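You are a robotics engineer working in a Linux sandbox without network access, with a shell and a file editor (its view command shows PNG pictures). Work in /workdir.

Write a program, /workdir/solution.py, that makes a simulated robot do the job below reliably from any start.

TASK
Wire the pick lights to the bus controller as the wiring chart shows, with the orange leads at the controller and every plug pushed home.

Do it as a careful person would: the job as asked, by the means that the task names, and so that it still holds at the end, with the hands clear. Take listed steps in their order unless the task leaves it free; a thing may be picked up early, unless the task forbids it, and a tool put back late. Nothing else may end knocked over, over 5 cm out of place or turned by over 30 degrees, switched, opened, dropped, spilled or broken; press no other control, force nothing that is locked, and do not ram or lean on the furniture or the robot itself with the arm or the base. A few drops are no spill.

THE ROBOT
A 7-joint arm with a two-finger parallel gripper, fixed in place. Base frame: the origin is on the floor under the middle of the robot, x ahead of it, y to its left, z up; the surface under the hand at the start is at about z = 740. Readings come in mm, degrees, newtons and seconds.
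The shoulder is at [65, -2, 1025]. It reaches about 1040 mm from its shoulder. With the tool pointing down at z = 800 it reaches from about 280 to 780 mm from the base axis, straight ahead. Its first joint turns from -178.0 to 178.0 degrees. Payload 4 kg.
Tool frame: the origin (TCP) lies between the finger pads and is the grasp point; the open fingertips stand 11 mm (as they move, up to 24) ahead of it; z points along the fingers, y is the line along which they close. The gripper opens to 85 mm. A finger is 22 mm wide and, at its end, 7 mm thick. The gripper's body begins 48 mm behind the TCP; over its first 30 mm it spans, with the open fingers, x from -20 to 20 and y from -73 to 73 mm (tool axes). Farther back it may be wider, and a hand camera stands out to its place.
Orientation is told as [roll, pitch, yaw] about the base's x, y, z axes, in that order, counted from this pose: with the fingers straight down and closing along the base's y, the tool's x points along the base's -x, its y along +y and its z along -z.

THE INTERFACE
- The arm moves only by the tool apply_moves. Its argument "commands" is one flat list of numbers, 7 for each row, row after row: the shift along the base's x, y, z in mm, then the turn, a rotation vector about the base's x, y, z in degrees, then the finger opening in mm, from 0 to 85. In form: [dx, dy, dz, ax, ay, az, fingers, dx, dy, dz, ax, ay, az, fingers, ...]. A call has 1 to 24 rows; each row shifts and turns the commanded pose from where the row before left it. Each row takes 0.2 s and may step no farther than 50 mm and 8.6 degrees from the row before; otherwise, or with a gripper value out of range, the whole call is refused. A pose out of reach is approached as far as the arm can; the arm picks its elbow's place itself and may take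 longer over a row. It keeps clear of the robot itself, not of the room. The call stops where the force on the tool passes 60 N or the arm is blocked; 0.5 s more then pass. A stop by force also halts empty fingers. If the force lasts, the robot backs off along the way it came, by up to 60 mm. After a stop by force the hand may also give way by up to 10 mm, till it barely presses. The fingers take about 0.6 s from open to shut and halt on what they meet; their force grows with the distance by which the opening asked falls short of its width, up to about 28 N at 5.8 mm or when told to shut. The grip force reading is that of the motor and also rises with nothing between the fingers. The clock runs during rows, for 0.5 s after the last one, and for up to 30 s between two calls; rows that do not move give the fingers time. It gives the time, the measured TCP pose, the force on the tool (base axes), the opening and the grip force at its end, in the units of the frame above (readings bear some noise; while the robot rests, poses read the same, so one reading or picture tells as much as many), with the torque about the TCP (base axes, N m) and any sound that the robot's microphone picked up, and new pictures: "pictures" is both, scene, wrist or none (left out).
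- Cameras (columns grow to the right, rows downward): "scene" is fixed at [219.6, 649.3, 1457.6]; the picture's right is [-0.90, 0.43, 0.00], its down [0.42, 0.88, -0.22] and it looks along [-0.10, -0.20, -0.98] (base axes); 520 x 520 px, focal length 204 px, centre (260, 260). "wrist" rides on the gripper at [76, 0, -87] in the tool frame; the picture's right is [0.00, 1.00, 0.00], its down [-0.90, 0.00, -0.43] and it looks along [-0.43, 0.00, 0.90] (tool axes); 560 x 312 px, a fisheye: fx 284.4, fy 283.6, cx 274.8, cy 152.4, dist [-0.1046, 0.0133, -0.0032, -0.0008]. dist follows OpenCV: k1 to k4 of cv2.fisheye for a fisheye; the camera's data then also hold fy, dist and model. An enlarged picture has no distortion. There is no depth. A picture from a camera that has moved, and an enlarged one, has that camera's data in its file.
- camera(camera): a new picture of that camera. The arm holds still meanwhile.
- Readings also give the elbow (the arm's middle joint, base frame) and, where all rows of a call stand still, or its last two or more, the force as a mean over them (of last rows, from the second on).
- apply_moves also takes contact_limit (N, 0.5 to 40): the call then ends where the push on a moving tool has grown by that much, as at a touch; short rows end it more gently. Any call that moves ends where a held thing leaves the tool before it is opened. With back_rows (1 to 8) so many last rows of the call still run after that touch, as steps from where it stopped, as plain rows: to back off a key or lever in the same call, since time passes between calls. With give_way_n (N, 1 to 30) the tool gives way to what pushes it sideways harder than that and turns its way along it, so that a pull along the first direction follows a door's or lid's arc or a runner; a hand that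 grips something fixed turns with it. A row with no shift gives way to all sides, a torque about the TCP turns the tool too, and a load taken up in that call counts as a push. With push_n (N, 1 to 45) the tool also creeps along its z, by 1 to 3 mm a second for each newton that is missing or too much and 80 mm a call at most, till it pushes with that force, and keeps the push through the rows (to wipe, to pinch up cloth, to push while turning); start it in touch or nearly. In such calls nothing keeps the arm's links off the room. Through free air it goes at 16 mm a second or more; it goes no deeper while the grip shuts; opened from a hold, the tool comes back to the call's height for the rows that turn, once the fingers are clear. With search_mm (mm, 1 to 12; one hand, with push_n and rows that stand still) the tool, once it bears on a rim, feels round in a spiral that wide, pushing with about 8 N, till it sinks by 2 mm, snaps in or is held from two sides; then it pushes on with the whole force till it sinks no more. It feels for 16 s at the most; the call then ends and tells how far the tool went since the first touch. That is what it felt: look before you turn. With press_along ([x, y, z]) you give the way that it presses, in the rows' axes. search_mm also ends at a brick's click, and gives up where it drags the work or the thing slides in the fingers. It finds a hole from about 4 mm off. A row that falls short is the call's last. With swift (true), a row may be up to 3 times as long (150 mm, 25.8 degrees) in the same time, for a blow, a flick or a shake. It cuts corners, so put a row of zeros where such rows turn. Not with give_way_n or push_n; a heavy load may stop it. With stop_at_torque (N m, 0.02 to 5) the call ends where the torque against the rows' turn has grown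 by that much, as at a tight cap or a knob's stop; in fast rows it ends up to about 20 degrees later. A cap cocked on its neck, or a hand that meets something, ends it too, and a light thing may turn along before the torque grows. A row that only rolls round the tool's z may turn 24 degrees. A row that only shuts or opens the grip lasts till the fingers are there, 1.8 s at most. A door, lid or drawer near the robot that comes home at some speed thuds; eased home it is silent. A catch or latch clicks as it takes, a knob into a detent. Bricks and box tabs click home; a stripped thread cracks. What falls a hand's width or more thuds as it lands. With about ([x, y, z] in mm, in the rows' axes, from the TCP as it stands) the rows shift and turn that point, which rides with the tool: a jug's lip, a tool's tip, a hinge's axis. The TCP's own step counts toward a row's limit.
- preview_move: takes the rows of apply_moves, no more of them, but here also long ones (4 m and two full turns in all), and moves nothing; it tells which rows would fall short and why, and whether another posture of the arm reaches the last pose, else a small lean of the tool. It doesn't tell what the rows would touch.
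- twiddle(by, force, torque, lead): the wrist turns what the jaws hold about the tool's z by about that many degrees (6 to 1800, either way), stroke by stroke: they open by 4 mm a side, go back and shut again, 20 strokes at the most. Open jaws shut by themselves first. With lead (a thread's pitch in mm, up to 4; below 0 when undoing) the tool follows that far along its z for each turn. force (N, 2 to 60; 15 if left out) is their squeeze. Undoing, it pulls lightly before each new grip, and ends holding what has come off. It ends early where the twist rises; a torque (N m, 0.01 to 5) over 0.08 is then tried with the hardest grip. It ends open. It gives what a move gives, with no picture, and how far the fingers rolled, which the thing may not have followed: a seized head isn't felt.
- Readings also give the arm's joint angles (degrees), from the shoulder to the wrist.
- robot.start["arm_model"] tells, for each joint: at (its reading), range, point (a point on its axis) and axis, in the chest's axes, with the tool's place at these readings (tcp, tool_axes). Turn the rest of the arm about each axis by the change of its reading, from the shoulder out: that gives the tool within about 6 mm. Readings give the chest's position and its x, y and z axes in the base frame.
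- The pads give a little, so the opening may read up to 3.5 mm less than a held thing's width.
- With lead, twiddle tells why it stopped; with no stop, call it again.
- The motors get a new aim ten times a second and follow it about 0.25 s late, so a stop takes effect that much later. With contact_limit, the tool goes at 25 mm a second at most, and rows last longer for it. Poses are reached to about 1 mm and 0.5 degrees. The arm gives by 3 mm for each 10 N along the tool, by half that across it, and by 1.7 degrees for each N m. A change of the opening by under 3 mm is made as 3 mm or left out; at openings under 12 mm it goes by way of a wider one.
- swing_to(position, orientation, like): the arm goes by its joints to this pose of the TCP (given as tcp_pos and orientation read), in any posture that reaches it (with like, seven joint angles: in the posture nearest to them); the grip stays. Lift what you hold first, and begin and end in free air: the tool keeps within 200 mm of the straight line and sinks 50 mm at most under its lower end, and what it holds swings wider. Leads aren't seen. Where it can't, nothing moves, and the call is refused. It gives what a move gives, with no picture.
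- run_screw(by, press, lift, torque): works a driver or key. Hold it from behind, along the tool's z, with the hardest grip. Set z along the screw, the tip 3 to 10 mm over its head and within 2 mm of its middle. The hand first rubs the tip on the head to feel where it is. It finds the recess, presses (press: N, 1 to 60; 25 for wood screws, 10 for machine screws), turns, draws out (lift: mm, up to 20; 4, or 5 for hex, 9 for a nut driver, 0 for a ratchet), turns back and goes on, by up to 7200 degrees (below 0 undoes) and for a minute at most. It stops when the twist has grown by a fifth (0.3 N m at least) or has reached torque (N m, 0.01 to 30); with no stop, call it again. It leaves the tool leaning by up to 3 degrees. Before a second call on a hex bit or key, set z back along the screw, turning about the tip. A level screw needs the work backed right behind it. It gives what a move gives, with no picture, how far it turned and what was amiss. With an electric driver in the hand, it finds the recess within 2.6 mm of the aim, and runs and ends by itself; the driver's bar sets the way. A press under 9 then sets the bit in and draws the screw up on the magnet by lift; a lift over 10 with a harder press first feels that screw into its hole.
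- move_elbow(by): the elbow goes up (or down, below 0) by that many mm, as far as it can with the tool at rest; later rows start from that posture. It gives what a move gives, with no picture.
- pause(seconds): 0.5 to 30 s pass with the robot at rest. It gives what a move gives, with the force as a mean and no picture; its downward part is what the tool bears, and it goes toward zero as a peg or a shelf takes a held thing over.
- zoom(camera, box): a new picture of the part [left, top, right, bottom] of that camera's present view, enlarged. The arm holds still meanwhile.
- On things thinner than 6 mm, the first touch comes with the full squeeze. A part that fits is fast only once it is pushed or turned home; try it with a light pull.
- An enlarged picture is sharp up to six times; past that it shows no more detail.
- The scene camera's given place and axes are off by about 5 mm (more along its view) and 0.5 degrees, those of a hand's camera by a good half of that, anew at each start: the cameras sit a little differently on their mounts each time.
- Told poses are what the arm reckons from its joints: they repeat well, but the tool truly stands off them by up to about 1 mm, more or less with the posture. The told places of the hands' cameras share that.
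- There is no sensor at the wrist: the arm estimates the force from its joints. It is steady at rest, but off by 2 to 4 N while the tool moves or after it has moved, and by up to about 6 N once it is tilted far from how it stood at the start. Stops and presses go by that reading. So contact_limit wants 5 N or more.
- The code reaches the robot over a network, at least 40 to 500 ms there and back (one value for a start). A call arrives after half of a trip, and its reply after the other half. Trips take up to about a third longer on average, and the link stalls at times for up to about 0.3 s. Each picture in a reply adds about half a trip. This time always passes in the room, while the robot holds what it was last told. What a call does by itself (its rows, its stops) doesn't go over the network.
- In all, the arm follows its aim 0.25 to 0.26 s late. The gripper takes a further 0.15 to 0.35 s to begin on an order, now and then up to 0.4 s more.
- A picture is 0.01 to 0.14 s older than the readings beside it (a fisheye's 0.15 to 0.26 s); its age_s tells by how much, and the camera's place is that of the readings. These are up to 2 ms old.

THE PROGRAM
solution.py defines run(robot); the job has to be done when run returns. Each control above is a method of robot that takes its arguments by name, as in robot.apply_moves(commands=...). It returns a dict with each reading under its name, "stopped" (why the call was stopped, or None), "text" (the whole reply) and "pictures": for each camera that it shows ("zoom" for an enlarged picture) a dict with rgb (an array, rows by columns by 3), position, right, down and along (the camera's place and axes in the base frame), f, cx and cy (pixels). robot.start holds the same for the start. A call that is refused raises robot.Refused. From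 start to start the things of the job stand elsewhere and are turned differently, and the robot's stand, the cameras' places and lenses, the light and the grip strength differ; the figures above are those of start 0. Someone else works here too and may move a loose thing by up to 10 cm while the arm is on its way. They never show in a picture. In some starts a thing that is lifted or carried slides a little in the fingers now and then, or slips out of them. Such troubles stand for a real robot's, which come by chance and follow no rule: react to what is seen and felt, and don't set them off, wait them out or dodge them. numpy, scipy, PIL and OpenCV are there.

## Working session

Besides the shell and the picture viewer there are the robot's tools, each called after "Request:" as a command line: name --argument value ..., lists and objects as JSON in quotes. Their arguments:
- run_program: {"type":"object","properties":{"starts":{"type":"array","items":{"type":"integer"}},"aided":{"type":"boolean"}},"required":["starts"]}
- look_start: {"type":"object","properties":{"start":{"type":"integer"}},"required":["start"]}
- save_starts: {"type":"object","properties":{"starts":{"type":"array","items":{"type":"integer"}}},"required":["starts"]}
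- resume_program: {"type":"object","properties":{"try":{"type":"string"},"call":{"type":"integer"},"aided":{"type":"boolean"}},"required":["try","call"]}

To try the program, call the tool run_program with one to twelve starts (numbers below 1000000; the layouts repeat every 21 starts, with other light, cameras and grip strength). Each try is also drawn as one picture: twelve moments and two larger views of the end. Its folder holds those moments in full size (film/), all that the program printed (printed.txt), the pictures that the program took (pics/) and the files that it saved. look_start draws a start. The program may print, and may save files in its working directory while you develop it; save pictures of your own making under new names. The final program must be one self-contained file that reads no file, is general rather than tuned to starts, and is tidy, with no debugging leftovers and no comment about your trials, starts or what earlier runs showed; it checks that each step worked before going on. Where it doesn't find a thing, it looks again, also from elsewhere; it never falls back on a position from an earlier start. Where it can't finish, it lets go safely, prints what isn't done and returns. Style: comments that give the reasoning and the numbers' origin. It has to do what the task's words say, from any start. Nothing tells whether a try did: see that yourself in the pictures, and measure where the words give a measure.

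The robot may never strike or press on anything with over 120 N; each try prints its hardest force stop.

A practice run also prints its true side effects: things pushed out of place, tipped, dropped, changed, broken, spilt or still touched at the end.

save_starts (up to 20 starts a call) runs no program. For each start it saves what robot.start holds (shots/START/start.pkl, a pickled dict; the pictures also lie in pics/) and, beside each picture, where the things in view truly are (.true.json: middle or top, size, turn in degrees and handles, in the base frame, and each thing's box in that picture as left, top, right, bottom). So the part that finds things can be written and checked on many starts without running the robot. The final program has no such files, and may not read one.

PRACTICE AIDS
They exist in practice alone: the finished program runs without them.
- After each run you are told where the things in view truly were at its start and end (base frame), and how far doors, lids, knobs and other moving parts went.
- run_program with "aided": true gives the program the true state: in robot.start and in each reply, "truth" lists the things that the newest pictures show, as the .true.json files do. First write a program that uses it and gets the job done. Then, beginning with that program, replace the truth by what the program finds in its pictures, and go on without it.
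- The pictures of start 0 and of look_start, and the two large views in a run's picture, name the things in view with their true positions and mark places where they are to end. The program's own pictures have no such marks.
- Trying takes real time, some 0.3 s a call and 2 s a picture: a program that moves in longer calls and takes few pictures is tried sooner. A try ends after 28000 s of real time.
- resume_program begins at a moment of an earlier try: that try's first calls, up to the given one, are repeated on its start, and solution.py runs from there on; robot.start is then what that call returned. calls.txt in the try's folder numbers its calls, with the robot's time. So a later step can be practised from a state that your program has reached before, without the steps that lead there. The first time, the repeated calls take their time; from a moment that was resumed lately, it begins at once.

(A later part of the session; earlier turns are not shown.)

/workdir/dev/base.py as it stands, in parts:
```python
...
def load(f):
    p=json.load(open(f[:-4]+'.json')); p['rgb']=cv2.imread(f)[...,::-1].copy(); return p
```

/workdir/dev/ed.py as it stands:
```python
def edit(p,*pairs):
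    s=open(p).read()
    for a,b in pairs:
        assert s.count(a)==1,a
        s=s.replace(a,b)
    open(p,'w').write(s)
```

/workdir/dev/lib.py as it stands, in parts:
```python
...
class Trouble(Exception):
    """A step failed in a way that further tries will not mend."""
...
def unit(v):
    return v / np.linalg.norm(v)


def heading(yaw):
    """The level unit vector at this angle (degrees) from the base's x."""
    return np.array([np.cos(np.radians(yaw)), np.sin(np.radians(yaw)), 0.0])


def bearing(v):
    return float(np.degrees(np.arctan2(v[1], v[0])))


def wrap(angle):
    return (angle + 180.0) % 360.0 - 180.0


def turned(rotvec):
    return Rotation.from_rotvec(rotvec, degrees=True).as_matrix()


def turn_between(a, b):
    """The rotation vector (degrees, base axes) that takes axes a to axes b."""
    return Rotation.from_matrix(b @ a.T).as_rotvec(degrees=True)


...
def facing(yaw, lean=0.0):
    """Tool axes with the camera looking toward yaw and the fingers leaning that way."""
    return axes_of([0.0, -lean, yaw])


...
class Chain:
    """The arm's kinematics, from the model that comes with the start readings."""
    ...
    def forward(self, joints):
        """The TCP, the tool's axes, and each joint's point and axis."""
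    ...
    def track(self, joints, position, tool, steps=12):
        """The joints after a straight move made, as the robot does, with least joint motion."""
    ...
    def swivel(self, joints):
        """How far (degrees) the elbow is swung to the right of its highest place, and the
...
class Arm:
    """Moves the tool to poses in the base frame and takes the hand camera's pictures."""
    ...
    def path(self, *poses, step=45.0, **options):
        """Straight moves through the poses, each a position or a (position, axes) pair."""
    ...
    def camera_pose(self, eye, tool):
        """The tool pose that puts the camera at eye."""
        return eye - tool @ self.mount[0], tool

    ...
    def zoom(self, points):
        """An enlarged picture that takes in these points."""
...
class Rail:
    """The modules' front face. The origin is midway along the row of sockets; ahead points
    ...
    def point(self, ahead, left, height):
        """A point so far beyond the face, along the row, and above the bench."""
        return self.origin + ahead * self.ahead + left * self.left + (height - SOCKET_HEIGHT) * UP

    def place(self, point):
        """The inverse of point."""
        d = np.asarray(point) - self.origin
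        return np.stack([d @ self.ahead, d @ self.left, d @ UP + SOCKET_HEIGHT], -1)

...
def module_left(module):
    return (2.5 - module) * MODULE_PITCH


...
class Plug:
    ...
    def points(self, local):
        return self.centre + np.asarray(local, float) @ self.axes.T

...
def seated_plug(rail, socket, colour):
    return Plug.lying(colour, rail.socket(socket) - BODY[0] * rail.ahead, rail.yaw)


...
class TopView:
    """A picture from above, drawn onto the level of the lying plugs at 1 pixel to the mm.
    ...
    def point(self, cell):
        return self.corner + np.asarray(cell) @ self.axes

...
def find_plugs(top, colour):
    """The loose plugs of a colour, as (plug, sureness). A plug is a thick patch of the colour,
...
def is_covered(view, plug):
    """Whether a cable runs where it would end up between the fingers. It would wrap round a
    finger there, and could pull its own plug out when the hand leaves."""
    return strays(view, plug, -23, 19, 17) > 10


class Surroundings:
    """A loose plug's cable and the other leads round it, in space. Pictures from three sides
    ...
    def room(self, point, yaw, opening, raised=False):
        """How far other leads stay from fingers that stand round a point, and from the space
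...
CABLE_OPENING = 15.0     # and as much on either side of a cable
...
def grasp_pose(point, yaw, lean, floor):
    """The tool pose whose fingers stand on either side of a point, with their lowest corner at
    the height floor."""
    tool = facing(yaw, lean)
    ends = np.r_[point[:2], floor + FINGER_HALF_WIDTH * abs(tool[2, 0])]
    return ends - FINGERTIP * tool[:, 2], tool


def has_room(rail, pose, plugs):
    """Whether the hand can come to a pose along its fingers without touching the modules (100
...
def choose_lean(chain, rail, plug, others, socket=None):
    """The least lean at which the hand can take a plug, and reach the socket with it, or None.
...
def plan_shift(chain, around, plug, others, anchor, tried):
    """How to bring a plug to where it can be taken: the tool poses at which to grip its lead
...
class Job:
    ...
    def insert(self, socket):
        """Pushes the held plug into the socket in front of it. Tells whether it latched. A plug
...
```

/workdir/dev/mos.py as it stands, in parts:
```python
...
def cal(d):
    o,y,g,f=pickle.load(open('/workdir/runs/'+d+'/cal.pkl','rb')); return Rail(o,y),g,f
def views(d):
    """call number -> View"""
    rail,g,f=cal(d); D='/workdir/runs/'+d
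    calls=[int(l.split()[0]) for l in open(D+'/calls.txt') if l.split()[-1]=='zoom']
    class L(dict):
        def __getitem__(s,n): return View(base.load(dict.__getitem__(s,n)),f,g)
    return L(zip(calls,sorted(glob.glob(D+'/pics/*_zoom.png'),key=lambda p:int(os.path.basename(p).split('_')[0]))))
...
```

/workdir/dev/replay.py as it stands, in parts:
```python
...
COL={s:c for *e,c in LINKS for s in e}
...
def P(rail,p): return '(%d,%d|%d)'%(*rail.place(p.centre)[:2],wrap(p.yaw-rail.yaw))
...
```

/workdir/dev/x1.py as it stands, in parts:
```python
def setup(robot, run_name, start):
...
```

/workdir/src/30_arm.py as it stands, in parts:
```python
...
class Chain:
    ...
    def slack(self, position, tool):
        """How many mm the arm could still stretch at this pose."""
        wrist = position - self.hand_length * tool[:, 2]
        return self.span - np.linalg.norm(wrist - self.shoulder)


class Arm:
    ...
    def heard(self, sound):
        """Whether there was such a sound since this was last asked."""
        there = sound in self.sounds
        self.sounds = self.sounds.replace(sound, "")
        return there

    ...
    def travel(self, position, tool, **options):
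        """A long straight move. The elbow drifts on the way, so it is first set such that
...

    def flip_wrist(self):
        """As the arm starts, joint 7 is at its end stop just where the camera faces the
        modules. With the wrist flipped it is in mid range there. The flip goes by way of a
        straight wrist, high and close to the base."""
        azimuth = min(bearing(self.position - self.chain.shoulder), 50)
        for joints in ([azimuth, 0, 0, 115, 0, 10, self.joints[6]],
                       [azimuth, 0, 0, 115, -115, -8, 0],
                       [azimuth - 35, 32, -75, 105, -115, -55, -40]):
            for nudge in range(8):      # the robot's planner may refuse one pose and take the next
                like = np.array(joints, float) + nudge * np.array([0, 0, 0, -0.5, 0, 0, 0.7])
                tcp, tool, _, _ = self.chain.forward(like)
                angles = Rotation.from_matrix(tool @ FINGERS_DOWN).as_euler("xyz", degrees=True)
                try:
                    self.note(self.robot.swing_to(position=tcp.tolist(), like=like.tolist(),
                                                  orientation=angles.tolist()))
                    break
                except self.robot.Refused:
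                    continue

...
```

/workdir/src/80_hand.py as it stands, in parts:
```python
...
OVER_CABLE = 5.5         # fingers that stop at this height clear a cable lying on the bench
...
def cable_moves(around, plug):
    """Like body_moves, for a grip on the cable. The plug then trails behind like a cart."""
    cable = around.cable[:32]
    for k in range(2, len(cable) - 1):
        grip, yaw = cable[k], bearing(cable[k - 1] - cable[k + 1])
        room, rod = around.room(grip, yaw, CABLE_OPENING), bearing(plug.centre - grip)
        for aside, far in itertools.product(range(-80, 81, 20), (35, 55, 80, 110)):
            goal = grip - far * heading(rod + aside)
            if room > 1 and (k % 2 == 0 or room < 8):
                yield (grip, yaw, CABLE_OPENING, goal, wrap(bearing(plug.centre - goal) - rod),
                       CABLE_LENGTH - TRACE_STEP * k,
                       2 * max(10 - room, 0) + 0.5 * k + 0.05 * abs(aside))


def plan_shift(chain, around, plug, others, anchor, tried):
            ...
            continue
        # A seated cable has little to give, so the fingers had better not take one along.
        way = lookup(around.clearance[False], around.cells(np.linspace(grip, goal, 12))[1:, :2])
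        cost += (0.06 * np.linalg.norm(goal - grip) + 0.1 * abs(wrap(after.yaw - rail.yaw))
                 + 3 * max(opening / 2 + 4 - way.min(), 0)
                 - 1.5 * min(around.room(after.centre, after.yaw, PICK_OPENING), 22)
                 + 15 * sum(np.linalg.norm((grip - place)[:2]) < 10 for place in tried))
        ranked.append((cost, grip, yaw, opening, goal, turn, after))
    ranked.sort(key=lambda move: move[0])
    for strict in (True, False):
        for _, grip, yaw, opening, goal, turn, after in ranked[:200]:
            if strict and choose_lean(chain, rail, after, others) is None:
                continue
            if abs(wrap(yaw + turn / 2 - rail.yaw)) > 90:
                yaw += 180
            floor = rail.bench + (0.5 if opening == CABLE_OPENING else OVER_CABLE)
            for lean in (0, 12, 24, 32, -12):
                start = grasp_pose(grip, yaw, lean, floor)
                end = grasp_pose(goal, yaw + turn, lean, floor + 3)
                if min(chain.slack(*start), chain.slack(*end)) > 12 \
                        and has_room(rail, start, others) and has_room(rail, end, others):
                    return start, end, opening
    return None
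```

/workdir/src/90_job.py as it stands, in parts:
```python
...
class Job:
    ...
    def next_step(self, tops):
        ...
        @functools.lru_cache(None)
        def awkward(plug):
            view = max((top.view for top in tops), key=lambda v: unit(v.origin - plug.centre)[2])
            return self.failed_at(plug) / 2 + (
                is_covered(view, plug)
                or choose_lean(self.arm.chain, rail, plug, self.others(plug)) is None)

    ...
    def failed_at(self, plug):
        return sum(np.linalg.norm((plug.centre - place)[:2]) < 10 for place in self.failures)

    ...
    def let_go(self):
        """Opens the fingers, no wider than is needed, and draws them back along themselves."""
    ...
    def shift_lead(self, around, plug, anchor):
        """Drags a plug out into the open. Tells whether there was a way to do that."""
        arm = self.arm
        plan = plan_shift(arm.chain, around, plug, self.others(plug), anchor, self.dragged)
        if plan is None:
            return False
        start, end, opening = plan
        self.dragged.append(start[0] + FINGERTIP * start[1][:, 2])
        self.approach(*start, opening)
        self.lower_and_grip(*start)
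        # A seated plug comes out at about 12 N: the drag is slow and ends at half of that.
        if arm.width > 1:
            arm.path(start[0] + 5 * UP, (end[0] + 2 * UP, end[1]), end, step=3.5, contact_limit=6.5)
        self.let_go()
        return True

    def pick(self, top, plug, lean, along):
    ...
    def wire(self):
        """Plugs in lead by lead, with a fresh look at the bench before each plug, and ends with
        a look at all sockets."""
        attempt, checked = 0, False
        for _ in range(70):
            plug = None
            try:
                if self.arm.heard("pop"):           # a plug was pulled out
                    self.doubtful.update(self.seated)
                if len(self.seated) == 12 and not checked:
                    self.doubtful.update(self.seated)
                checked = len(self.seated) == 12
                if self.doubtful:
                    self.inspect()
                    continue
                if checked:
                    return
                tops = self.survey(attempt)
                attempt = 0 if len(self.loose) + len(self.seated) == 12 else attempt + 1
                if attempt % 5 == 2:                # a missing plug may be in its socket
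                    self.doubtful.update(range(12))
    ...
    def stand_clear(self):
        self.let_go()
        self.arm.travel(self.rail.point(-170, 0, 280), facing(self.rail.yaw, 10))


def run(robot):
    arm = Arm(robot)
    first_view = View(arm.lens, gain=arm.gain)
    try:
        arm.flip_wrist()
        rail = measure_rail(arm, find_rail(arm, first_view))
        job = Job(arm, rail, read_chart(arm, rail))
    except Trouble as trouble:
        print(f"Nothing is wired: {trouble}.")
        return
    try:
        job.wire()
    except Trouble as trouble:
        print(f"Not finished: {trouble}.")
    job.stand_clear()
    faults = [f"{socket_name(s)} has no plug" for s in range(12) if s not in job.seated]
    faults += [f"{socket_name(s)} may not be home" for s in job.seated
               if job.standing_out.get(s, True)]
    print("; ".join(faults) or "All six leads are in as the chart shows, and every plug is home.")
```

View /workdir/v/a.png

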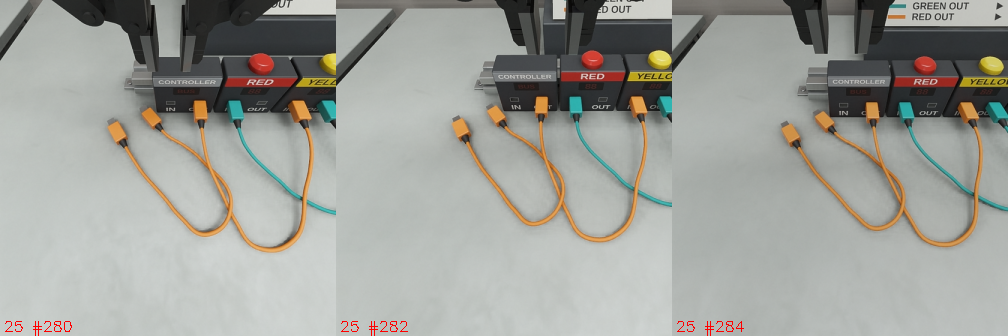

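```bash
cd /workdir && cat src/75_order.py; cat > dev/t13.py <<'EOF'
import sys; sys.path.insert(0,'/workdir/dev')
from replay import *
d='021_start25'; rail,g,f=cal(d); V=views(d)
chain=Chain(pickle.load(open('/workdir/shots/25/start.pkl','rb')))
seated={s:c for s,c in COL.items() if s not in (0,3)}
top=TopView(V[278],rail,seated)
found=[p for p,_ in find_plugs(top,'orange')]
found.sort(key=lambda p: rail.place(p.centre)[1]); plug,mate=found
others=[seated_plug(rail,*e) for e in seated.items()]+[mate]
print(P(rail,plug),P(rail,mate),choose_lean(chain,rail,mate,others[:-1]+[plug]))
ends=[e.points([-90,0,0]) for e in (plug,mate)]
ahead,left,_=rail.place(np.mean(ends,0)); middle=rail.point(np.clip(ahead,-170,-100),left,0)
around=Surroundings([V[280],V[282],V[284]],rail,middle,plug,mate,others)
c=around.cable[:32]
for k in range(2,31):
    yaw=bearing(c[k-1]-c[k+1])
    print(k,rail.place(c[k]).round(),round(wrap(yaw-rail.yaw)),round(float(around.room(c[k],yaw,CABLE_OPENING)),1),[l for l in (0,12,24,32,-12) if has_room(rail,grasp_pose(c[k],yaw,l,rail.bench+.5),others)])
import time; t=time.time()
r=plan_shift(chain,around,plug,others,None,[])
print(r and [rail.place(x[0]+24*x[1][:,2]).round() for x in r[:2]], time.time()-t)
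EOF
python3 dev/t13.py
```

```text
# ---------------------------------------------------------------- the order of work

@functools.lru_cache(None)
def seated_curve(first, second):
    """Where a lead will hang between two sockets, plugs included, as (ahead, left) points: a
    rod that turns through 180 degrees, with as much of that in its middle as gives the span."""
    right, left = sorted((socket_left(first), socket_left(second)))
    u = (np.arange(60) + 0.5) / 60
    way = np.pi * u - np.arange(-0.6, 1.2, 0.02)[:, None] * np.sin(2 * np.pi * u)
    curves = np.cumsum(np.stack([-np.cos(way), np.sin(way)], -1), 1) * CABLE_LENGTH / 60
    curve = curves[np.abs(curves[:, -1, 1] - (left - right)).argmin()] + [-44, right]
    stub = np.c_[np.arange(0, -44, -6), np.zeros(8)]
    return np.r_[stub + [0, right], curve, stub[::-1] + [0, left]]


def cover_cost(link, places):
    """How much a seated lead will be in the way of plugs that still lie at these places."""
    curve = np.float32(seated_curve(*link))
    depths = np.array([cv2.pointPolygonTest(curve, (float(a), float(b)), True) for a, b in places])
    stubs = np.linalg.norm(curve[[3, -4], None] - places, axis=-1).min(0)
    return np.sum(np.exp(-(depths / 30) ** 4) + 0.15 * (depths > 0) + 2 * np.exp(-(stubs / 50) ** 4))


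def plan_order(rail, leads, links, awkward):
    """The plug and the socket to begin with. leads are pairs of loose plugs, links the open
    connections; awkward says how hard each plug is to take just now.

    A seated lead hangs over the bench, so the whole order is chosen such that few plugs are
    covered before their turn, and no lead is dragged far. The left plug goes to the left
    socket, which keeps the cable free of loops."""
    leads = [sorted(lead, key=lambda plug: -rail.place(plug.centre)[1]) for lead in leads]
    places = np.array([[rail.place(plug.centre)[:2] for plug in lead] for lead in leads])
    sockets = [tuple(sorted(link[:2])) for link in links]
    cover = [[cover_cost(pair, lead) for lead in places] for pair in sockets]

    def opening_move(i, k):
        """The cost of the better end to begin with, and that end. Its cable must not come to
        lie across the other plug."""
        costs = []
        for end, outward in ((0, 1), (1, -1)):
            ahead, left = places[i, 1 - end]
            aside = outward * (socket_left(sockets[k][end]) - left)
            drag = np.hypot(aside, ahead + 44)
            costs.append(np.clip((45 - aside) / 25, 0, 2) + (drag / 330) ** 4
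                         + 0.1 * np.clip(1 + ahead / 120, 0, 1))
        return costs

    @functools.lru_cache(None)
    def rest(open_leads, open_links):
        return min((cost + min(ends) for cost, ends, _, _ in choices(open_leads, open_links)),
                   default=0.0)

    def choices(open_leads, open_links):
        for i, k in itertools.product(open_leads, open_links):
            if leads[i][0].colour == links[k][2]:
                others = open_leads - {i}
                yield (sum(cover[k][j] for j in others) + rest(others, open_links - {k}),
                       opening_move(i, k), i, k)

    options = [(cost + ends[end] + 0.5 * sum(map(awkward, leads[i])), i, k, end)
               for cost, ends, i, k in choices(frozenset(range(len(leads))),
                                               frozenset(range(len(links))))
               for end in (0, 1)]
    _, i, k, end = min(options)
    return leads[i][end], sockets[k][end]
(-13,304|40) (-39,357|34) 20
2 [-43. 278.   6.] 48 20.1 []
3 [-47. 273.   6.] 51 16.1 []
4 [-51. 269.   6.] 53 13.5 []
5 [-54. 264.   6.] 56 10.5 []
6 [-58. 259.   6.] 56 9.6 []
7 [-61. 254.   6.] 58 5.7 []
8 [-64. 248.   6.] 61 1.0 []
9 [-67. 243.   6.] 61 0.0 []
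10 [-70. 238.   6.] 53 0.0 [24, 32]
11 [-74. 234.   6.] 46 0.0 [24, 32]
12 [-78. 229.   6.] 46 0.0 [12, 24, 32]
13 [-82. 225.   6.] 46 0.0 [0, 12, 24, 32]
14 [-86. 221.   6.] 46 0.0 [0, 12, 24, 32]
15 [-91. 216.   6.] 43 0.0 [0, 12, 24, 32, -12]
16 [-95. 212.   6.] 38 0.0 [0, 12, 24, 32, -12]
17 [-100.  209.    6.] 38 0.0 [0, 12, 24, 32, -12]
18 [-105.  205.    6.] 41 0.0 [0, 12, 24, 32, -12]
19 [-109.  201.    6.] 38 0.0 [0, 12, 24, 32, -12]
20 [-114.  198.    6.] 31 0.0 [0, 12, 24, 32, -12]
21 [-119.  195.    6.] 23 0.0 [0, 12, 24, 32, -12]
22 [-125.  193.    6.] 11 0.0 [0, 12, 24, 32, -12]
23 [-131.  193.    6.] -4 0.0 [0, 12, 24, 32, -12]
24 [-137.  194.    6.] -12 0.0 [0, 12, 24, 32, -12]
25 [-143.  195.    6.] -17 0.0 [0, 12, 24, 32, -12]
26 [-148.  197.    6.] -24 0.0 [0, 12, 24, 32, -12]
27 [-154.  200.    6.] -32 0.0 [0, 12, 24, 32, -12]
28 [-159.  203.    6.] -39 0.0 [0, 12, 24, 32, -12]
29 [-163.  208.    6.] -49 0.0 [0, 12, 24, 32, -12]
30 [-166.  212.    6.] -59 3.3 [0, 12, 24, 32, -12]
[array([-166.,  212.,    0.]), array([-201.,  206.,    4.])] 0.2745790481567383
```

```bash
cd /workdir && cat > dev/t14.py <<'EOF'
import sys; sys.path.insert(0,'/workdir/dev')
from replay import *
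st=pickle.load(open('/workdir/shots/25/start.pkl','rb'))
class R: start=st
arm=Arm(R); chain=arm.chain
def self_motion(j,goal):
    j=np.array(j,float); tcp,tool,_,_=chain.forward(j)
    for _ in range(200):
        s,_=chain.swivel(j)
        if abs(s-goal)<0.5: break
        t,n,p,a=chain.forward(j); J=np.vstack([np.cross(a,t-p).T/300,a.T]); v=np.linalg.svd(J)[2][-1]
        if (chain.swivel(j+v)[0]-s)*(goal-s)<0: v=-v
        j=chain.track(j+v,tcp,tool,2)
    return j
for o,y in (((519,478),45),((660,265),45),((378,547),45),((704,-29),0),((654,120),0)):
    rail=Rail([*o,776],y)
    eye=rail.point(0,module_left(5),150)-170*heading(y); p0=arm.camera_pose(eye,facing(y,20))
    j0=chain.track([y-56,62,-63,82,-117,-51,-16],*p0,30)
    for back,left,h,turn,lean in ((200,0,365,0,54),(200,70,365,-10,54),(200,120,365,-18,54),(170,0,330,0,54)):
        p1=arm.camera_pose(rail.point(-back,left,h),facing(y+turn,lean)); out=[]
        for s in (40,47,55,65):
            j=self_motion(j0,s); j1=chain.track(j,*p1,30)
            out.append('%d->%d J2 %d J6 %d'%(s,chain.swivel(j1)[0],j1[1],j1[5]))
        print(o,y,(back,left,h,turn),' | '.join(out))
EOF
python3 dev/t14.py
```

```text
(519, 478) 45 (200, 0, 365, 0) 40->9 J2 10 J6 -13 | 47->14 J2 13 J6 -17 | 55->24 J2 19 J6 -25 | 65->42 J2 32 J6 -42
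(519, 478) 45 (200, 70, 365, -10) 40->8 J2 11 J6 -31 | 47->13 J2 14 J6 -36 | 55->21 J2 19 J6 -43 | 65->35 J2 28 J6 -55
(519, 478) 45 (200, 120, 365, -18) 40->10 J2 15 J6 -48 | 47->16 J2 18 J6 -53 | 55->24 J2 22 J6 -59 | 65->34 J2 29 J6 -68
(519, 478) 45 (170, 0, 330, 0) 40->6 J2 14 J6 -7 | 47->14 J2 17 J6 -14 | 55->27 J2 25 J6 -26 | 65->46 J2 38 J6 -43
(660, 265) 45 (200, 0, 365, 0) 40->36 J2 29 J6 -18 | 47->40 J2 32 J6 -19 | 55->45 J2 35 J6 -21 | 65->53 J2 41 J6 -26
(660, 265) 45 (200, 70, 365, -10) 40->16 J2 13 J6 -9 | 47->18 J2 15 J6 -10 | 55->21 J2 17 J6 -11 | 65->28 J2 21 J6 -15
(660, 265) 45 (200, 120, 365, -18) 40->2 J2 3 J6 -8 | 47->3 J2 3 J6 -9 | 55->5 J2 5 J6 -10 | 65->11 J2 9 J6 -14
(660, 265) 45 (170, 0, 330, 0) 40->34 J2 32 J6 -13 | 47->37 J2 34 J6 -14 | 55->41 J2 36 J6 -16 | 65->49 J2 41 J6 -21
(378, 547) 45 (200, 0, 365, 0) 40->14 J2 13 J6 -39 | 47->21 J2 17 J6 -44 | 55->30 J2 23 J6 -53 | 65->43 J2 32 J6 -65
(378, 547) 45 (200, 70, 365, -10) 40->21 J2 21 J6 -62 | 47->26 J2 24 J6 -66 | 55->32 J2 28 J6 -72 | 65->41 J2 33 J6 -79
(378, 547) 45 (200, 120, 365, -18) 40->24 J2 27 J6 -76 | 47->29 J2 29 J6 -80 | 55->34 J2 32 J6 -84 | 65->41 J2 37 J6 -90
(378, 547) 45 (170, 0, 330, 0) 40->19 J2 20 J6 -40 | 47->26 J2 24 J6 -46 | 55->35 J2 30 J6 -55 | 65->47 J2 38 J6 -66
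(704, -29) 0 (200, 0, 365, 0) 40->11 J2 10 J6 -10 | 47->14 J2 12 J6 -12 | 55->22 J2 18 J6 -18 | 65->42 J2 31 J6 -36
(704, -29) 0 (200, 70, 365, -10) 40->4 J2 7 J6 -23 | 47->8 J2 9 J6 -26 | 55->16 J2 13 J6 -33 | 65->32 J2 24 J6 -48
(704, -29) 0 (200, 120, 365, -18) 40->6 J2 10 J6 -40 | 47->11 J2 12 J6 -45 | 55->18 J2 17 J6 -51 | 65->30 J2 24 J6 -61
(704, -29) 0 (170, 0, 330, 0) 40->7 J2 12 J6 -3 | 47->10 J2 14 J6 -5 | 55->23 J2 21 J6 -17 | 65->45 J2 36 J6 -37
(654, 120) 0 (200, 0, 365, 0) 40->6 J2 5 J6 -27 | 47->13 J2 10 J6 -33 | 55->26 J2 19 J6 -45 | 65->40 J2 29 J6 -59
(654, 120) 0 (200, 70, 365, -10) 40->16 J2 15 J6 -55 | 47->21 J2 18 J6 -60 | 55->27 J2 22 J6 -65 | 65->36 J2 28 J6 -73
(654, 120) 0 (200, 120, 365, -18) 40->21 J2 22 J6 -72 | 47->25 J2 24 J6 -76 | 55->31 J2 27 J6 -80 | 65->37 J2 31 J6 -86
(654, 120) 0 (170, 0, 330, 0) 40->14 J2 14 J6 -31 | 47->22 J2 19 J6 -39 | 55->33 J2 27 J6 -49 | 65->45 J2 35 J6 -61
```

```bash
cd /workdir && cp -r src src_021 && cat > /tmp/e1.py <<'EOF'
import sys; sys.path.insert(0,'/workdir/dev')
from ed import edit
edit('/workdir/src/30_arm.py',
('''    def flip_wrist(self):
''','''    def is_flipped(self):
        """Whether the arm has the posture that flip_wrist gives it. A move that takes the wrist
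        through straight can undo that."""
        return self.joints[5] < 0 < self.chain.swivel(self.joints)[0]

    def flip_wrist(self):
'''))
edit('/workdir/src/75_order.py',
('def plan_order(rail, leads, links, awkward):','def plan_order(rail, leads, links, awkward, failures):'),
('''connections; awkward says how hard each plug is to take just now.
''','''connections; awkward says whether a plug is hard to take just now, failures how often that
    has gone wrong.
'''),
('''    options = [(cost + ends[end] + 0.5 * sum(map(awkward, leads[i])), i, k, end)
''','''    hardship = [sum(awkward(plug) / 2 + failures(plug) / 4 for plug in lead) for lead in leads]
    options = [(cost + hardship[i] + ends[end] + failures(leads[i][end]) / 2, i, k, end)
'''))
edit('/workdir/src/80_hand.py',
('cable = around.cable[:32]','cable = around.cable[:45]'),
('''                       2 * max(10 - room, 0) + 0.5 * k + 0.05 * abs(aside))''',
'''                       2 * max(10 - room, 0) + max(0.5 * k, 2 * k - 45) + 0.05 * abs(aside))'''),
('''    """Like body_moves, for a grip on the cable. The plug then trails behind like a cart."""''',
'''    """Like body_moves, for a grip on the cable. The plug then trails behind like a cart, and
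    the nearer the grip is to it, the more surely."""'''),
('''    ranked.sort(key=lambda move: move[0])
    for strict in (True, False):
        for _, grip, yaw, opening, goal, turn, after in ranked[:200]:
            if strict and choose_lean(chain, rail, after, others) is None:
                continue
            if abs(wrap(yaw + turn / 2 - rail.yaw)) > 90:
                yaw += 180
            floor = rail.bench + (0.5 if opening == CABLE_OPENING else OVER_CABLE)
            for lean in (0, 12, 24, 32, -12):
                start = grasp_pose(grip, yaw, lean, floor)
                end = grasp_pose(goal, yaw + turn, lean, floor + 3)
                if min(chain.slack(*start), chain.slack(*end)) > 12 \\
                        and has_room(rail, start, others) and has_room(rail, end, others):
                    return start, end, opening
    return None
''','''
    @functools.lru_cache(None)
    def hand_at(x, y, yaw, lean, floor):
        pose = grasp_pose([x, y], yaw, lean, floor)
        return pose if chain.slack(*pose) > 12 and has_room(rail, pose, others) else None

    best, least = None, np.inf
    for cost, grip, yaw, opening, goal, turn, after in sorted(ranked, key=lambda move: move[0]):
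        if cost >= least:
            break
        if abs(wrap(yaw + turn / 2 - rail.yaw)) > 90:
            yaw += 180
        floor = rail.bench + (0.5 if opening == CABLE_OPENING else OVER_CABLE)
        for lean in (0, 12, 24, 32, -12):
            start = hand_at(*grip[:2], yaw, lean, floor)
            end = start and hand_at(*goal[:2], yaw + turn, lean, floor + 3)
            if end:
                cost += 30 * (choose_lean(chain, rail, after, others) is None)  # one drag won't do
                if cost < least:
                    best, least = (start, end, opening), cost
                break
    return best
'''))
edit('/workdir/src/90_job.py',
('''        @functools.lru_cache(None)
        def awkward(plug):
            view = max((top.view for top in tops), key=lambda v: unit(v.origin - plug.centre)[2])
            return self.failed_at(plug) / 2 + (
                is_covered(view, plug)
                or choose_lean(self.arm.chain, rail, plug, self.others(plug)) is None)
''','''        def awkward(plug):
            view = max((top.view for top in tops), key=lambda v: unit(v.origin - plug.centre)[2])
            return (is_covered(view, plug)
                    or choose_lean(self.arm.chain, rail, plug, self.others(plug)) is None)
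'''),
('plan_order(rail, leads, links, awkward)','plan_order(rail, leads, links, awkward, self.failed_at)'),
('''        a look at all sockets."""
        attempt, checked = 0, False
        for _ in range(70):
            plug = None
            try:
                if self.arm.heard("pop"):           # a plug was pulled out
                    self.doubtful.update(self.seated)
                if len(self.seated) == 12 and not checked:
                    self.doubtful.update(self.seated)
                checked = len(self.seated) == 12
''','''        a look at all sockets. It gives up after five times as many turns as there are plugs."""
        attempt, checked = 0, False
        for turn in range(80):
            plug, ending = None, len(self.seated) == 12 or turn >= 60
            try:
                if not self.arm.is_flipped():
                    self.stand_clear()
                    self.arm.flip_wrist()
                if self.arm.heard("pop") or (ending and not checked):   # a pop: a plug came out
                    self.doubtful.update(self.seated)
                checked = ending
'''),
('''                self.let_go()
        raise Trouble("the plugs could not all be put in")
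''','''                self.let_go()
'''),
('''    try:
        job.wire()
    except Trouble as trouble:
        print(f"Not finished: {trouble}.")
    job.stand_clear()
''','''    job.wire()
    job.stand_clear()
'''),
('''    print("; ".join(faults) or "All six leads are in as the chart shows, and every plug is home.")
''','''    print(f"Not finished: {'; '.join(faults)}." if faults
          else "All six leads are in as the chart shows, and every plug is home.")
'''))
EOF
python3 /tmp/e1.py; grep -n "Trouble" src/*.py; dev/build.sh; python3 dev/t13.py | tail -1
cat > dev/x3.py <<'EOF'


def run(robot):
    arm, rail, job = setup(robot, '021_start25', 25)
    arm.opening = 85.0
    def show(s): print(s, arm.joints.round(), 'swivel', np.round(arm.chain.swivel(arm.joints)), arm.is_flipped(), rail.place(arm.position).round(), arm.reply['stopped'], arm.reply['time'])
    show('at start')
    pose = arm.camera_pose(rail.point(-200, 0, 365), facing(rail.yaw, 54))
    print('predicted', arm.chain.track(arm.joints, *pose).round(), arm.chain.swivel(arm.chain.track(arm.joints, *pose)))
    if arm.is_flipped():
        arm.travel(*pose); show('chart')
    if not arm.is_flipped():
        job.stand_clear(); show('clear')
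        sw = robot.swing_to
        class R:
            Refused = robot.Refused
            def swing_to(s, **k):
                try: r = sw(**k)
                except robot.Refused as e: print('refused', e); raise
                print('  swung', np.round(r['joint angles'])); return r
        arm.robot = R(); arm.flip_wrist(); show('flipped')
EOF
dev/build.sh dev/x1.py dev/x3.py
```

```text
src/10_head.py:30:class Trouble(Exception):
src/40_rail.py:98:    raise Trouble("the modules were not found")
src/40_rail.py:182:    raise Trouble("the sockets could not be located")
src/50_chart.py:58:    raise Trouble("the chart could not be read")
src/90_job.py:392:    except Trouble as trouble:
[array([-170.,  224.,    0.]), array([-201.,  208.,    4.])] 0.07779908180236816
```

Request:
resume_program --try "021_start25" --call 20

```text
start 25: the program ran to its end; ended at 59 s after 5 calls; force stops 0; side effects: none; picture: runs/025_start25/film.png
truly, at the start (base frame, mm): orange lead middle [180.0, 616.0, 745.0]; orange plug middle [232.0, 724.0, 748.0], turned -48.0 degrees; orange plug middle [276.0, 675.0, 748.0], turned -48.0 degrees; teal lead middle [215.0, 355.0, 744.0]; teal plug middle [299.0, 437.0, 748.0], turned -62.0 degrees; teal plug middle [330.0, 379.0, 748.0], turned -62.0 degrees; teal lead middle [534.0, 82.0, 744.0]; teal plug middle [605.0, 176.0, 748.0], turned -51.0 degrees; teal plug middle [643.0, 124.0, 748.0], turned -55.0 degrees; teal lead middle [540.0, 197.0, 744.0]; teal plug middle [572.0, 310.0, 748.0], turned -32.0 degrees; teal plug middle [628.0, 275.0, 748.0], turned -32.0 degrees; teal lead middle [401.0, 357.0, 744.0]; teal plug middle [439.0, 468.0, 748.0], turned -35.0 degrees; teal plug middle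 [492.0, 430.0, 748.0], turned -35.0 degrees; orange lead middle [190.0, 511.0, 744.0]
truly, at the end (base frame, mm): orange lead middle [180.0, 616.0, 745.0]; orange plug middle [232.0, 724.0, 748.0], turned -48.0 degrees; orange plug middle [276.0, 675.0, 748.0], turned -48.0 degrees; teal lead middle [215.0, 355.0, 744.0]; teal plug middle [299.0, 437.0, 748.0], turned -62.0 degrees; teal plug middle [330.0, 379.0, 748.0], turned -62.0 degrees; teal lead middle [534.0, 82.0, 744.0]; teal plug middle [605.0, 176.0, 748.0], turned -51.0 degrees; teal plug middle [643.0, 124.0, 748.0], turned -55.0 degrees; teal lead middle [540.0, 197.0, 744.0]; teal plug middle [572.0, 310.0, 748.0], turned -32.0 degrees; teal plug middle [628.0, 275.0, 748.0], turned -32.0 degrees; teal lead middle [401.0, 357.0, 744.0]; teal plug middle [439.0, 468.0, 748.0], turned -35.0 degrees; teal plug middle [492.0, 430.0, 748.0], turned -35.0 degrees; orange lead middle [190.0, 511.0, 744.0]
at start [  35.   47.   28.   85.  -46.   42. -120.] swivel [-20. 237.] False [ -69. -247.   94.] None 38.2
predicted [  80.    7.   37.  112.  -32.    9. -150.] (np.float64(-5.414177910600879), np.float64(223.16500880635655))
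clear [  77.   22.   44.   90.  -19.   64. -165.] swivel [-19. 206.] False [-170.   -0.  280.] None 42.0
  swung [  51.   -0.    4.  115.    1.   10. -166.]
  swung [  50.   -0.    3.  115. -117.   -8.    1.]
  swung [  13.   31.  -73.  105. -117.  -53.  -39.]
flipped [  13.   31.  -73.  105. -117.  -53.  -39.] swivel [ 35. 234.] True [-148.   87.  273.] None 58.9
```

```bash
cd /workdir && ls runs/021_start25/ | head -20; python3 - <<'EOF'
import json,glob
f=sorted(glob.glob('/workdir/runs/021_start25/pics/*zoom.json'))[0]
print(json.load(open(f)).keys())
EOF
cat > dev/t15.py <<'EOF'
import sys; sys.path.insert(0,'/workdir/dev')
from replay import *
st=pickle.load(open('/workdir/shots/25/start.pkl','rb'))
class R: start=st
arm=Arm(R); chain=arm.chain
SEQ=eval(sys.argv[1]) if len(sys.argv)>1 else ((0, 0, 20, 170, 150), (0, 30, 20, 170, 150), (2, -30, 20, 170, 150),(2, 0, 0, 130, 200), (3, 0, 40, 200, 125), (3, 30, 20, 170, 150),(5, -30, 20, 170, 150), (5, 0, 20, 170, 150))
rails=set()
for d in glob.glob('/workdir/runs/0[12]*_start*/cal.pkl'):
    o,y,_,_=pickle.load(open(d,'rb')); rails.add((round(o[0]/5)*5,round(o[1]/5)*5,round(y)))
for x,yy,y in sorted(rails,key=lambda r:(r[2],r[0])):
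    rail=Rail([x,yy,776],y)
    j=chain.track([min(y+5,50)-35,32,-75,105,-115,-55,-40],*arm.camera_pose(rail.point(-230,0,330),facing(y,25)),30); out=[]
    for module,turn,lean,back,high in SEQ:
        eye=rail.point(0,module_left(module),high)-back*heading(y+turn); p,t=arm.camera_pose(eye,facing(y+turn,lean))
        p0,t0,_,_=chain.forward(j); worst=-999
        for u in np.linspace(0,1,9)[1:]:
            j=chain.track(j,p0+u*(p-p0),turned(u*turn_between(t0,t))@t0,3); worst=max(worst,j[5])
        out.append('%4d/%3d'%(worst,chain.swivel(j)[0]))
    print('%4d %4d %3d'%(x,yy,y),*out)
EOF
python3 dev/t15.py
```

```text
cal.pkl
calls.txt
dev.txt
film
film.png
pics
printed.txt
solution.py
dict_keys(['position', 'right', 'down', 'along', 'f', 'cx', 'cy', 'age_s'])
 655  120   0  -56/ 42  -52/ 49  -52/ 35  -60/ 51  -37/ 34  -16/ 42  -31/ 21  -31/ 33
 705  -30   0  -52/ 42  -49/ 52  -48/ 35  -55/ 52  -27/ 41  -13/ 53  -41/ 31  -42/ 47
 375  550  45  -60/ 44  -56/ 51  -56/ 36  -64/ 52  -40/ 32  -22/ 43  -35/ 24  -34/ 34
 380  545  45  -60/ 44  -55/ 50  -55/ 36  -64/ 52  -40/ 32  -22/ 43  -35/ 24  -34/ 34
 380  550  45  -60/ 44  -56/ 51  -56/ 36  -64/ 52  -40/ 32  -22/ 44  -36/ 24  -34/ 34
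 410  515  45  -57/ 43  -53/ 50  -53/ 35  -61/ 51  -37/ 34  -16/ 44  -34/ 23  -33/ 35
 415  515  45  -57/ 43  -53/ 50  -53/ 35  -61/ 51  -37/ 34  -16/ 44  -34/ 23  -34/ 36
 415  510  45  -57/ 42  -53/ 50  -52/ 35  -60/ 51  -36/ 34  -15/ 44  -33/ 23  -33/ 35
 450  480  45  -54/ 41  -50/ 49  -50/ 34  -58/ 51  -33/ 37  -10/ 46  -33/ 24  -34/ 38
 450  475  45  -54/ 41  -50/ 49  -50/ 34  -57/ 51  -33/ 37   -8/ 45  -33/ 23  -34/ 37
 485  515  45  -58/ 44  -54/ 53  -54/ 37  -61/ 53  -32/ 36  -18/ 51  -41/ 30  -42/ 43
 485  510  45  -57/ 44  -54/ 52  -53/ 37  -61/ 53  -32/ 36  -17/ 51  -41/ 30  -41/ 43
 485  440  45  -51/ 40  -48/ 49  -47/ 33  -54/ 50  -30/ 40  -10/ 50  -36/ 28  -37/ 43
 520  480  45  -55/ 43  -52/ 53  -51/ 37  -59/ 53  -29/ 38  -16/ 53  -42/ 32  -43/ 46
 520  475  45  -55/ 43  -52/ 52  -51/ 36  -58/ 53  -29/ 38  -15/ 53  -42/ 31  -42/ 46
 520  405  45  -49/ 39  -46/ 49  -45/ 33  -52/ 51  -27/ 42   40/ -9   38/-27   41/-17
 660  265  45  -44/ 42  -43/ 56  -43/ 37  -49/ 54  -19/ 48  -26/ 70  -56/ 53  -57/ 66
```

```bash
cd /workdir && python3 dev/t15.py "((0, 0, 20, 170, 150), (0, 30, 20, 170, 150), (2, 0, 0, 130, 200), (3, 30, 20, 170, 150), (2, -30, 20, 170, 150), (3, 0, 40, 200, 125), (5, -30, 20, 170, 150), (5, 0, 20, 170, 150))" | sed -n '1,2p;6p;9p;13,20p'; echo;  python3 dev/t15.py "((0, 0, 20, 170, 150), (0, 30, 20, 170, 150), (2, -30, 20, 170, 150), (2, 0, 40, 200, 125), (3, 0, 0, 130, 200), (3, 30, 20, 170, 150), (5, -30, 20, 170, 150), (5, 0, 20, 170, 150))" | sed -n '1,2p;6p;9p;13,20p'; echo;  python3 dev/t15.py "((0, 0, 40, 200, 125), (0, 0, 20, 170, 150), (0, 30, 20, 170, 150), (2, -30, 20, 170, 150), (2, 0, 0, 130, 200), (3, 30, 20, 170, 150), (5, -30, 20, 170, 150), (5, 0, 20, 170, 150))" | sed -n '1,2p;6p;9p;13,20p'
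```

```text
 655  120   0  -56/ 42  -52/ 49  -54/ 50  -45/ 53  -43/ 37  -40/ 29  -28/ 27  -35/ 38
 705  -30   0  -52/ 42  -49/ 52  -53/ 51  -54/ 61  -45/ 36  -26/ 34  -13/ 32  -42/ 47
 410  515  45  -57/ 43  -53/ 50  -55/ 50  -47/ 54  -45/ 37  -39/ 29  -29/ 29  -37/ 40
 450  480  45  -54/ 41  -50/ 49  -53/ 50  -48/ 56  -44/ 36  -35/ 31  -23/ 28  -37/ 42
 485  440  45  -51/ 40  -48/ 49  -51/ 49  -49/ 58  -43/ 35  -32/ 32  -16/ 28  -37/ 43
 520  480  45  -55/ 43  -52/ 53  -55/ 52  -54/ 60  -47/ 37  -28/ 32  -21/ 33  -44/ 47
 520  475  45  -55/ 43  -52/ 52  -55/ 52  -53/ 60  -47/ 37  -28/ 32  -20/ 33  -43/ 47
 520  405  45  -49/ 39  -46/ 49  -49/ 49  -52/ 60  -42/ 34  -27/ 34  -10/ 28  -37/ 44
 660  265  45  -44/ 42  -43/ 56  -51/ 53  -65/ 69  -44/ 36  -13/ 42  -19/ 49  -55/ 63

 655  120   0  -56/ 42  -52/ 49  -52/ 35  -44/ 26  -33/ 43  -40/ 46  -35/ 26  -34/ 38
 705  -30   0  -52/ 42  -49/ 52  -48/ 35  -33/ 31  -19/ 43  -48/ 52  -40/ 30  -41/ 45
 410  515  45  -57/ 43  -53/ 50  -53/ 35  -43/ 27  -33/ 44  -42/ 47  -37/ 28  -36/ 39
 450  480  45  -54/ 41  -50/ 49  -50/ 34  -40/ 27  -27/ 43  -42/ 48  -36/ 27  -36/ 40
 485  440  45  -51/ 40  -48/ 49  -47/ 33  -36/ 29  -20/ 41  -43/ 49  -35/ 26  -36/ 41
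 520  480  45  -55/ 43  -52/ 53  -51/ 37  -35/ 30  -27/ 46  -49/ 53  -42/ 32  -43/ 46
 520  475  45  -55/ 43  -52/ 52  -51/ 36  -35/ 30  -26/ 45  -48/ 53  -41/ 31  -42/ 45
 520  405  45  -49/ 39  -46/ 49  -45/ 33  -34/ 31  -14/ 40  -44/ 49  -35/ 26  -36/ 43
 660  265  45  -44/ 42  -43/ 56  -43/ 37  -20/ 40   72/-29   69/-13   56/-30   62/-22

 655  120   0  -51/ 33  -57/ 44  -54/ 51  -54/ 37  -62/ 53  -48/ 56  -46/ 40  -45/ 49
 705  -30   0  -40/ 34  -47/ 43  -50/ 53  -50/ 37  -57/ 53  -55/ 63  -49/ 44  -50/ 57
 410  515  45  -51/ 34  -57/ 45  -54/ 52  -54/ 38  -62/ 53  -49/ 57  -47/ 40  -46/ 50
 450  480  45  -47/ 33  -53/ 44  -52/ 51  -52/ 37  -59/ 53  -50/ 59  -46/ 41  -47/ 53
 485  440  45  -41/ 33  -50/ 42  -49/ 51  -49/ 36  -56/ 52  -52/ 61  -46/ 42  -47/ 55
 520  480  45  -44/ 34  -49/ 45  -53/ 54  -53/ 38  -60/ 54  -55/ 62  -50/ 44  -51/ 56
 520  475  45  -44/ 34  -49/ 45  -53/ 54  -52/ 38  -60/ 54  -55/ 62  -50/ 44  -50/ 56
 520  405  45  -37/ 33  -47/ 41  -48/ 51  -47/ 35  -54/ 52  -54/ 63  -47/ 44  -48/ 57
 660  265  45  -25/ 43  -36/ 43  -44/ 57  -44/ 38  -50/ 55  -66/ 70  -56/ 53  -57/ 67
```

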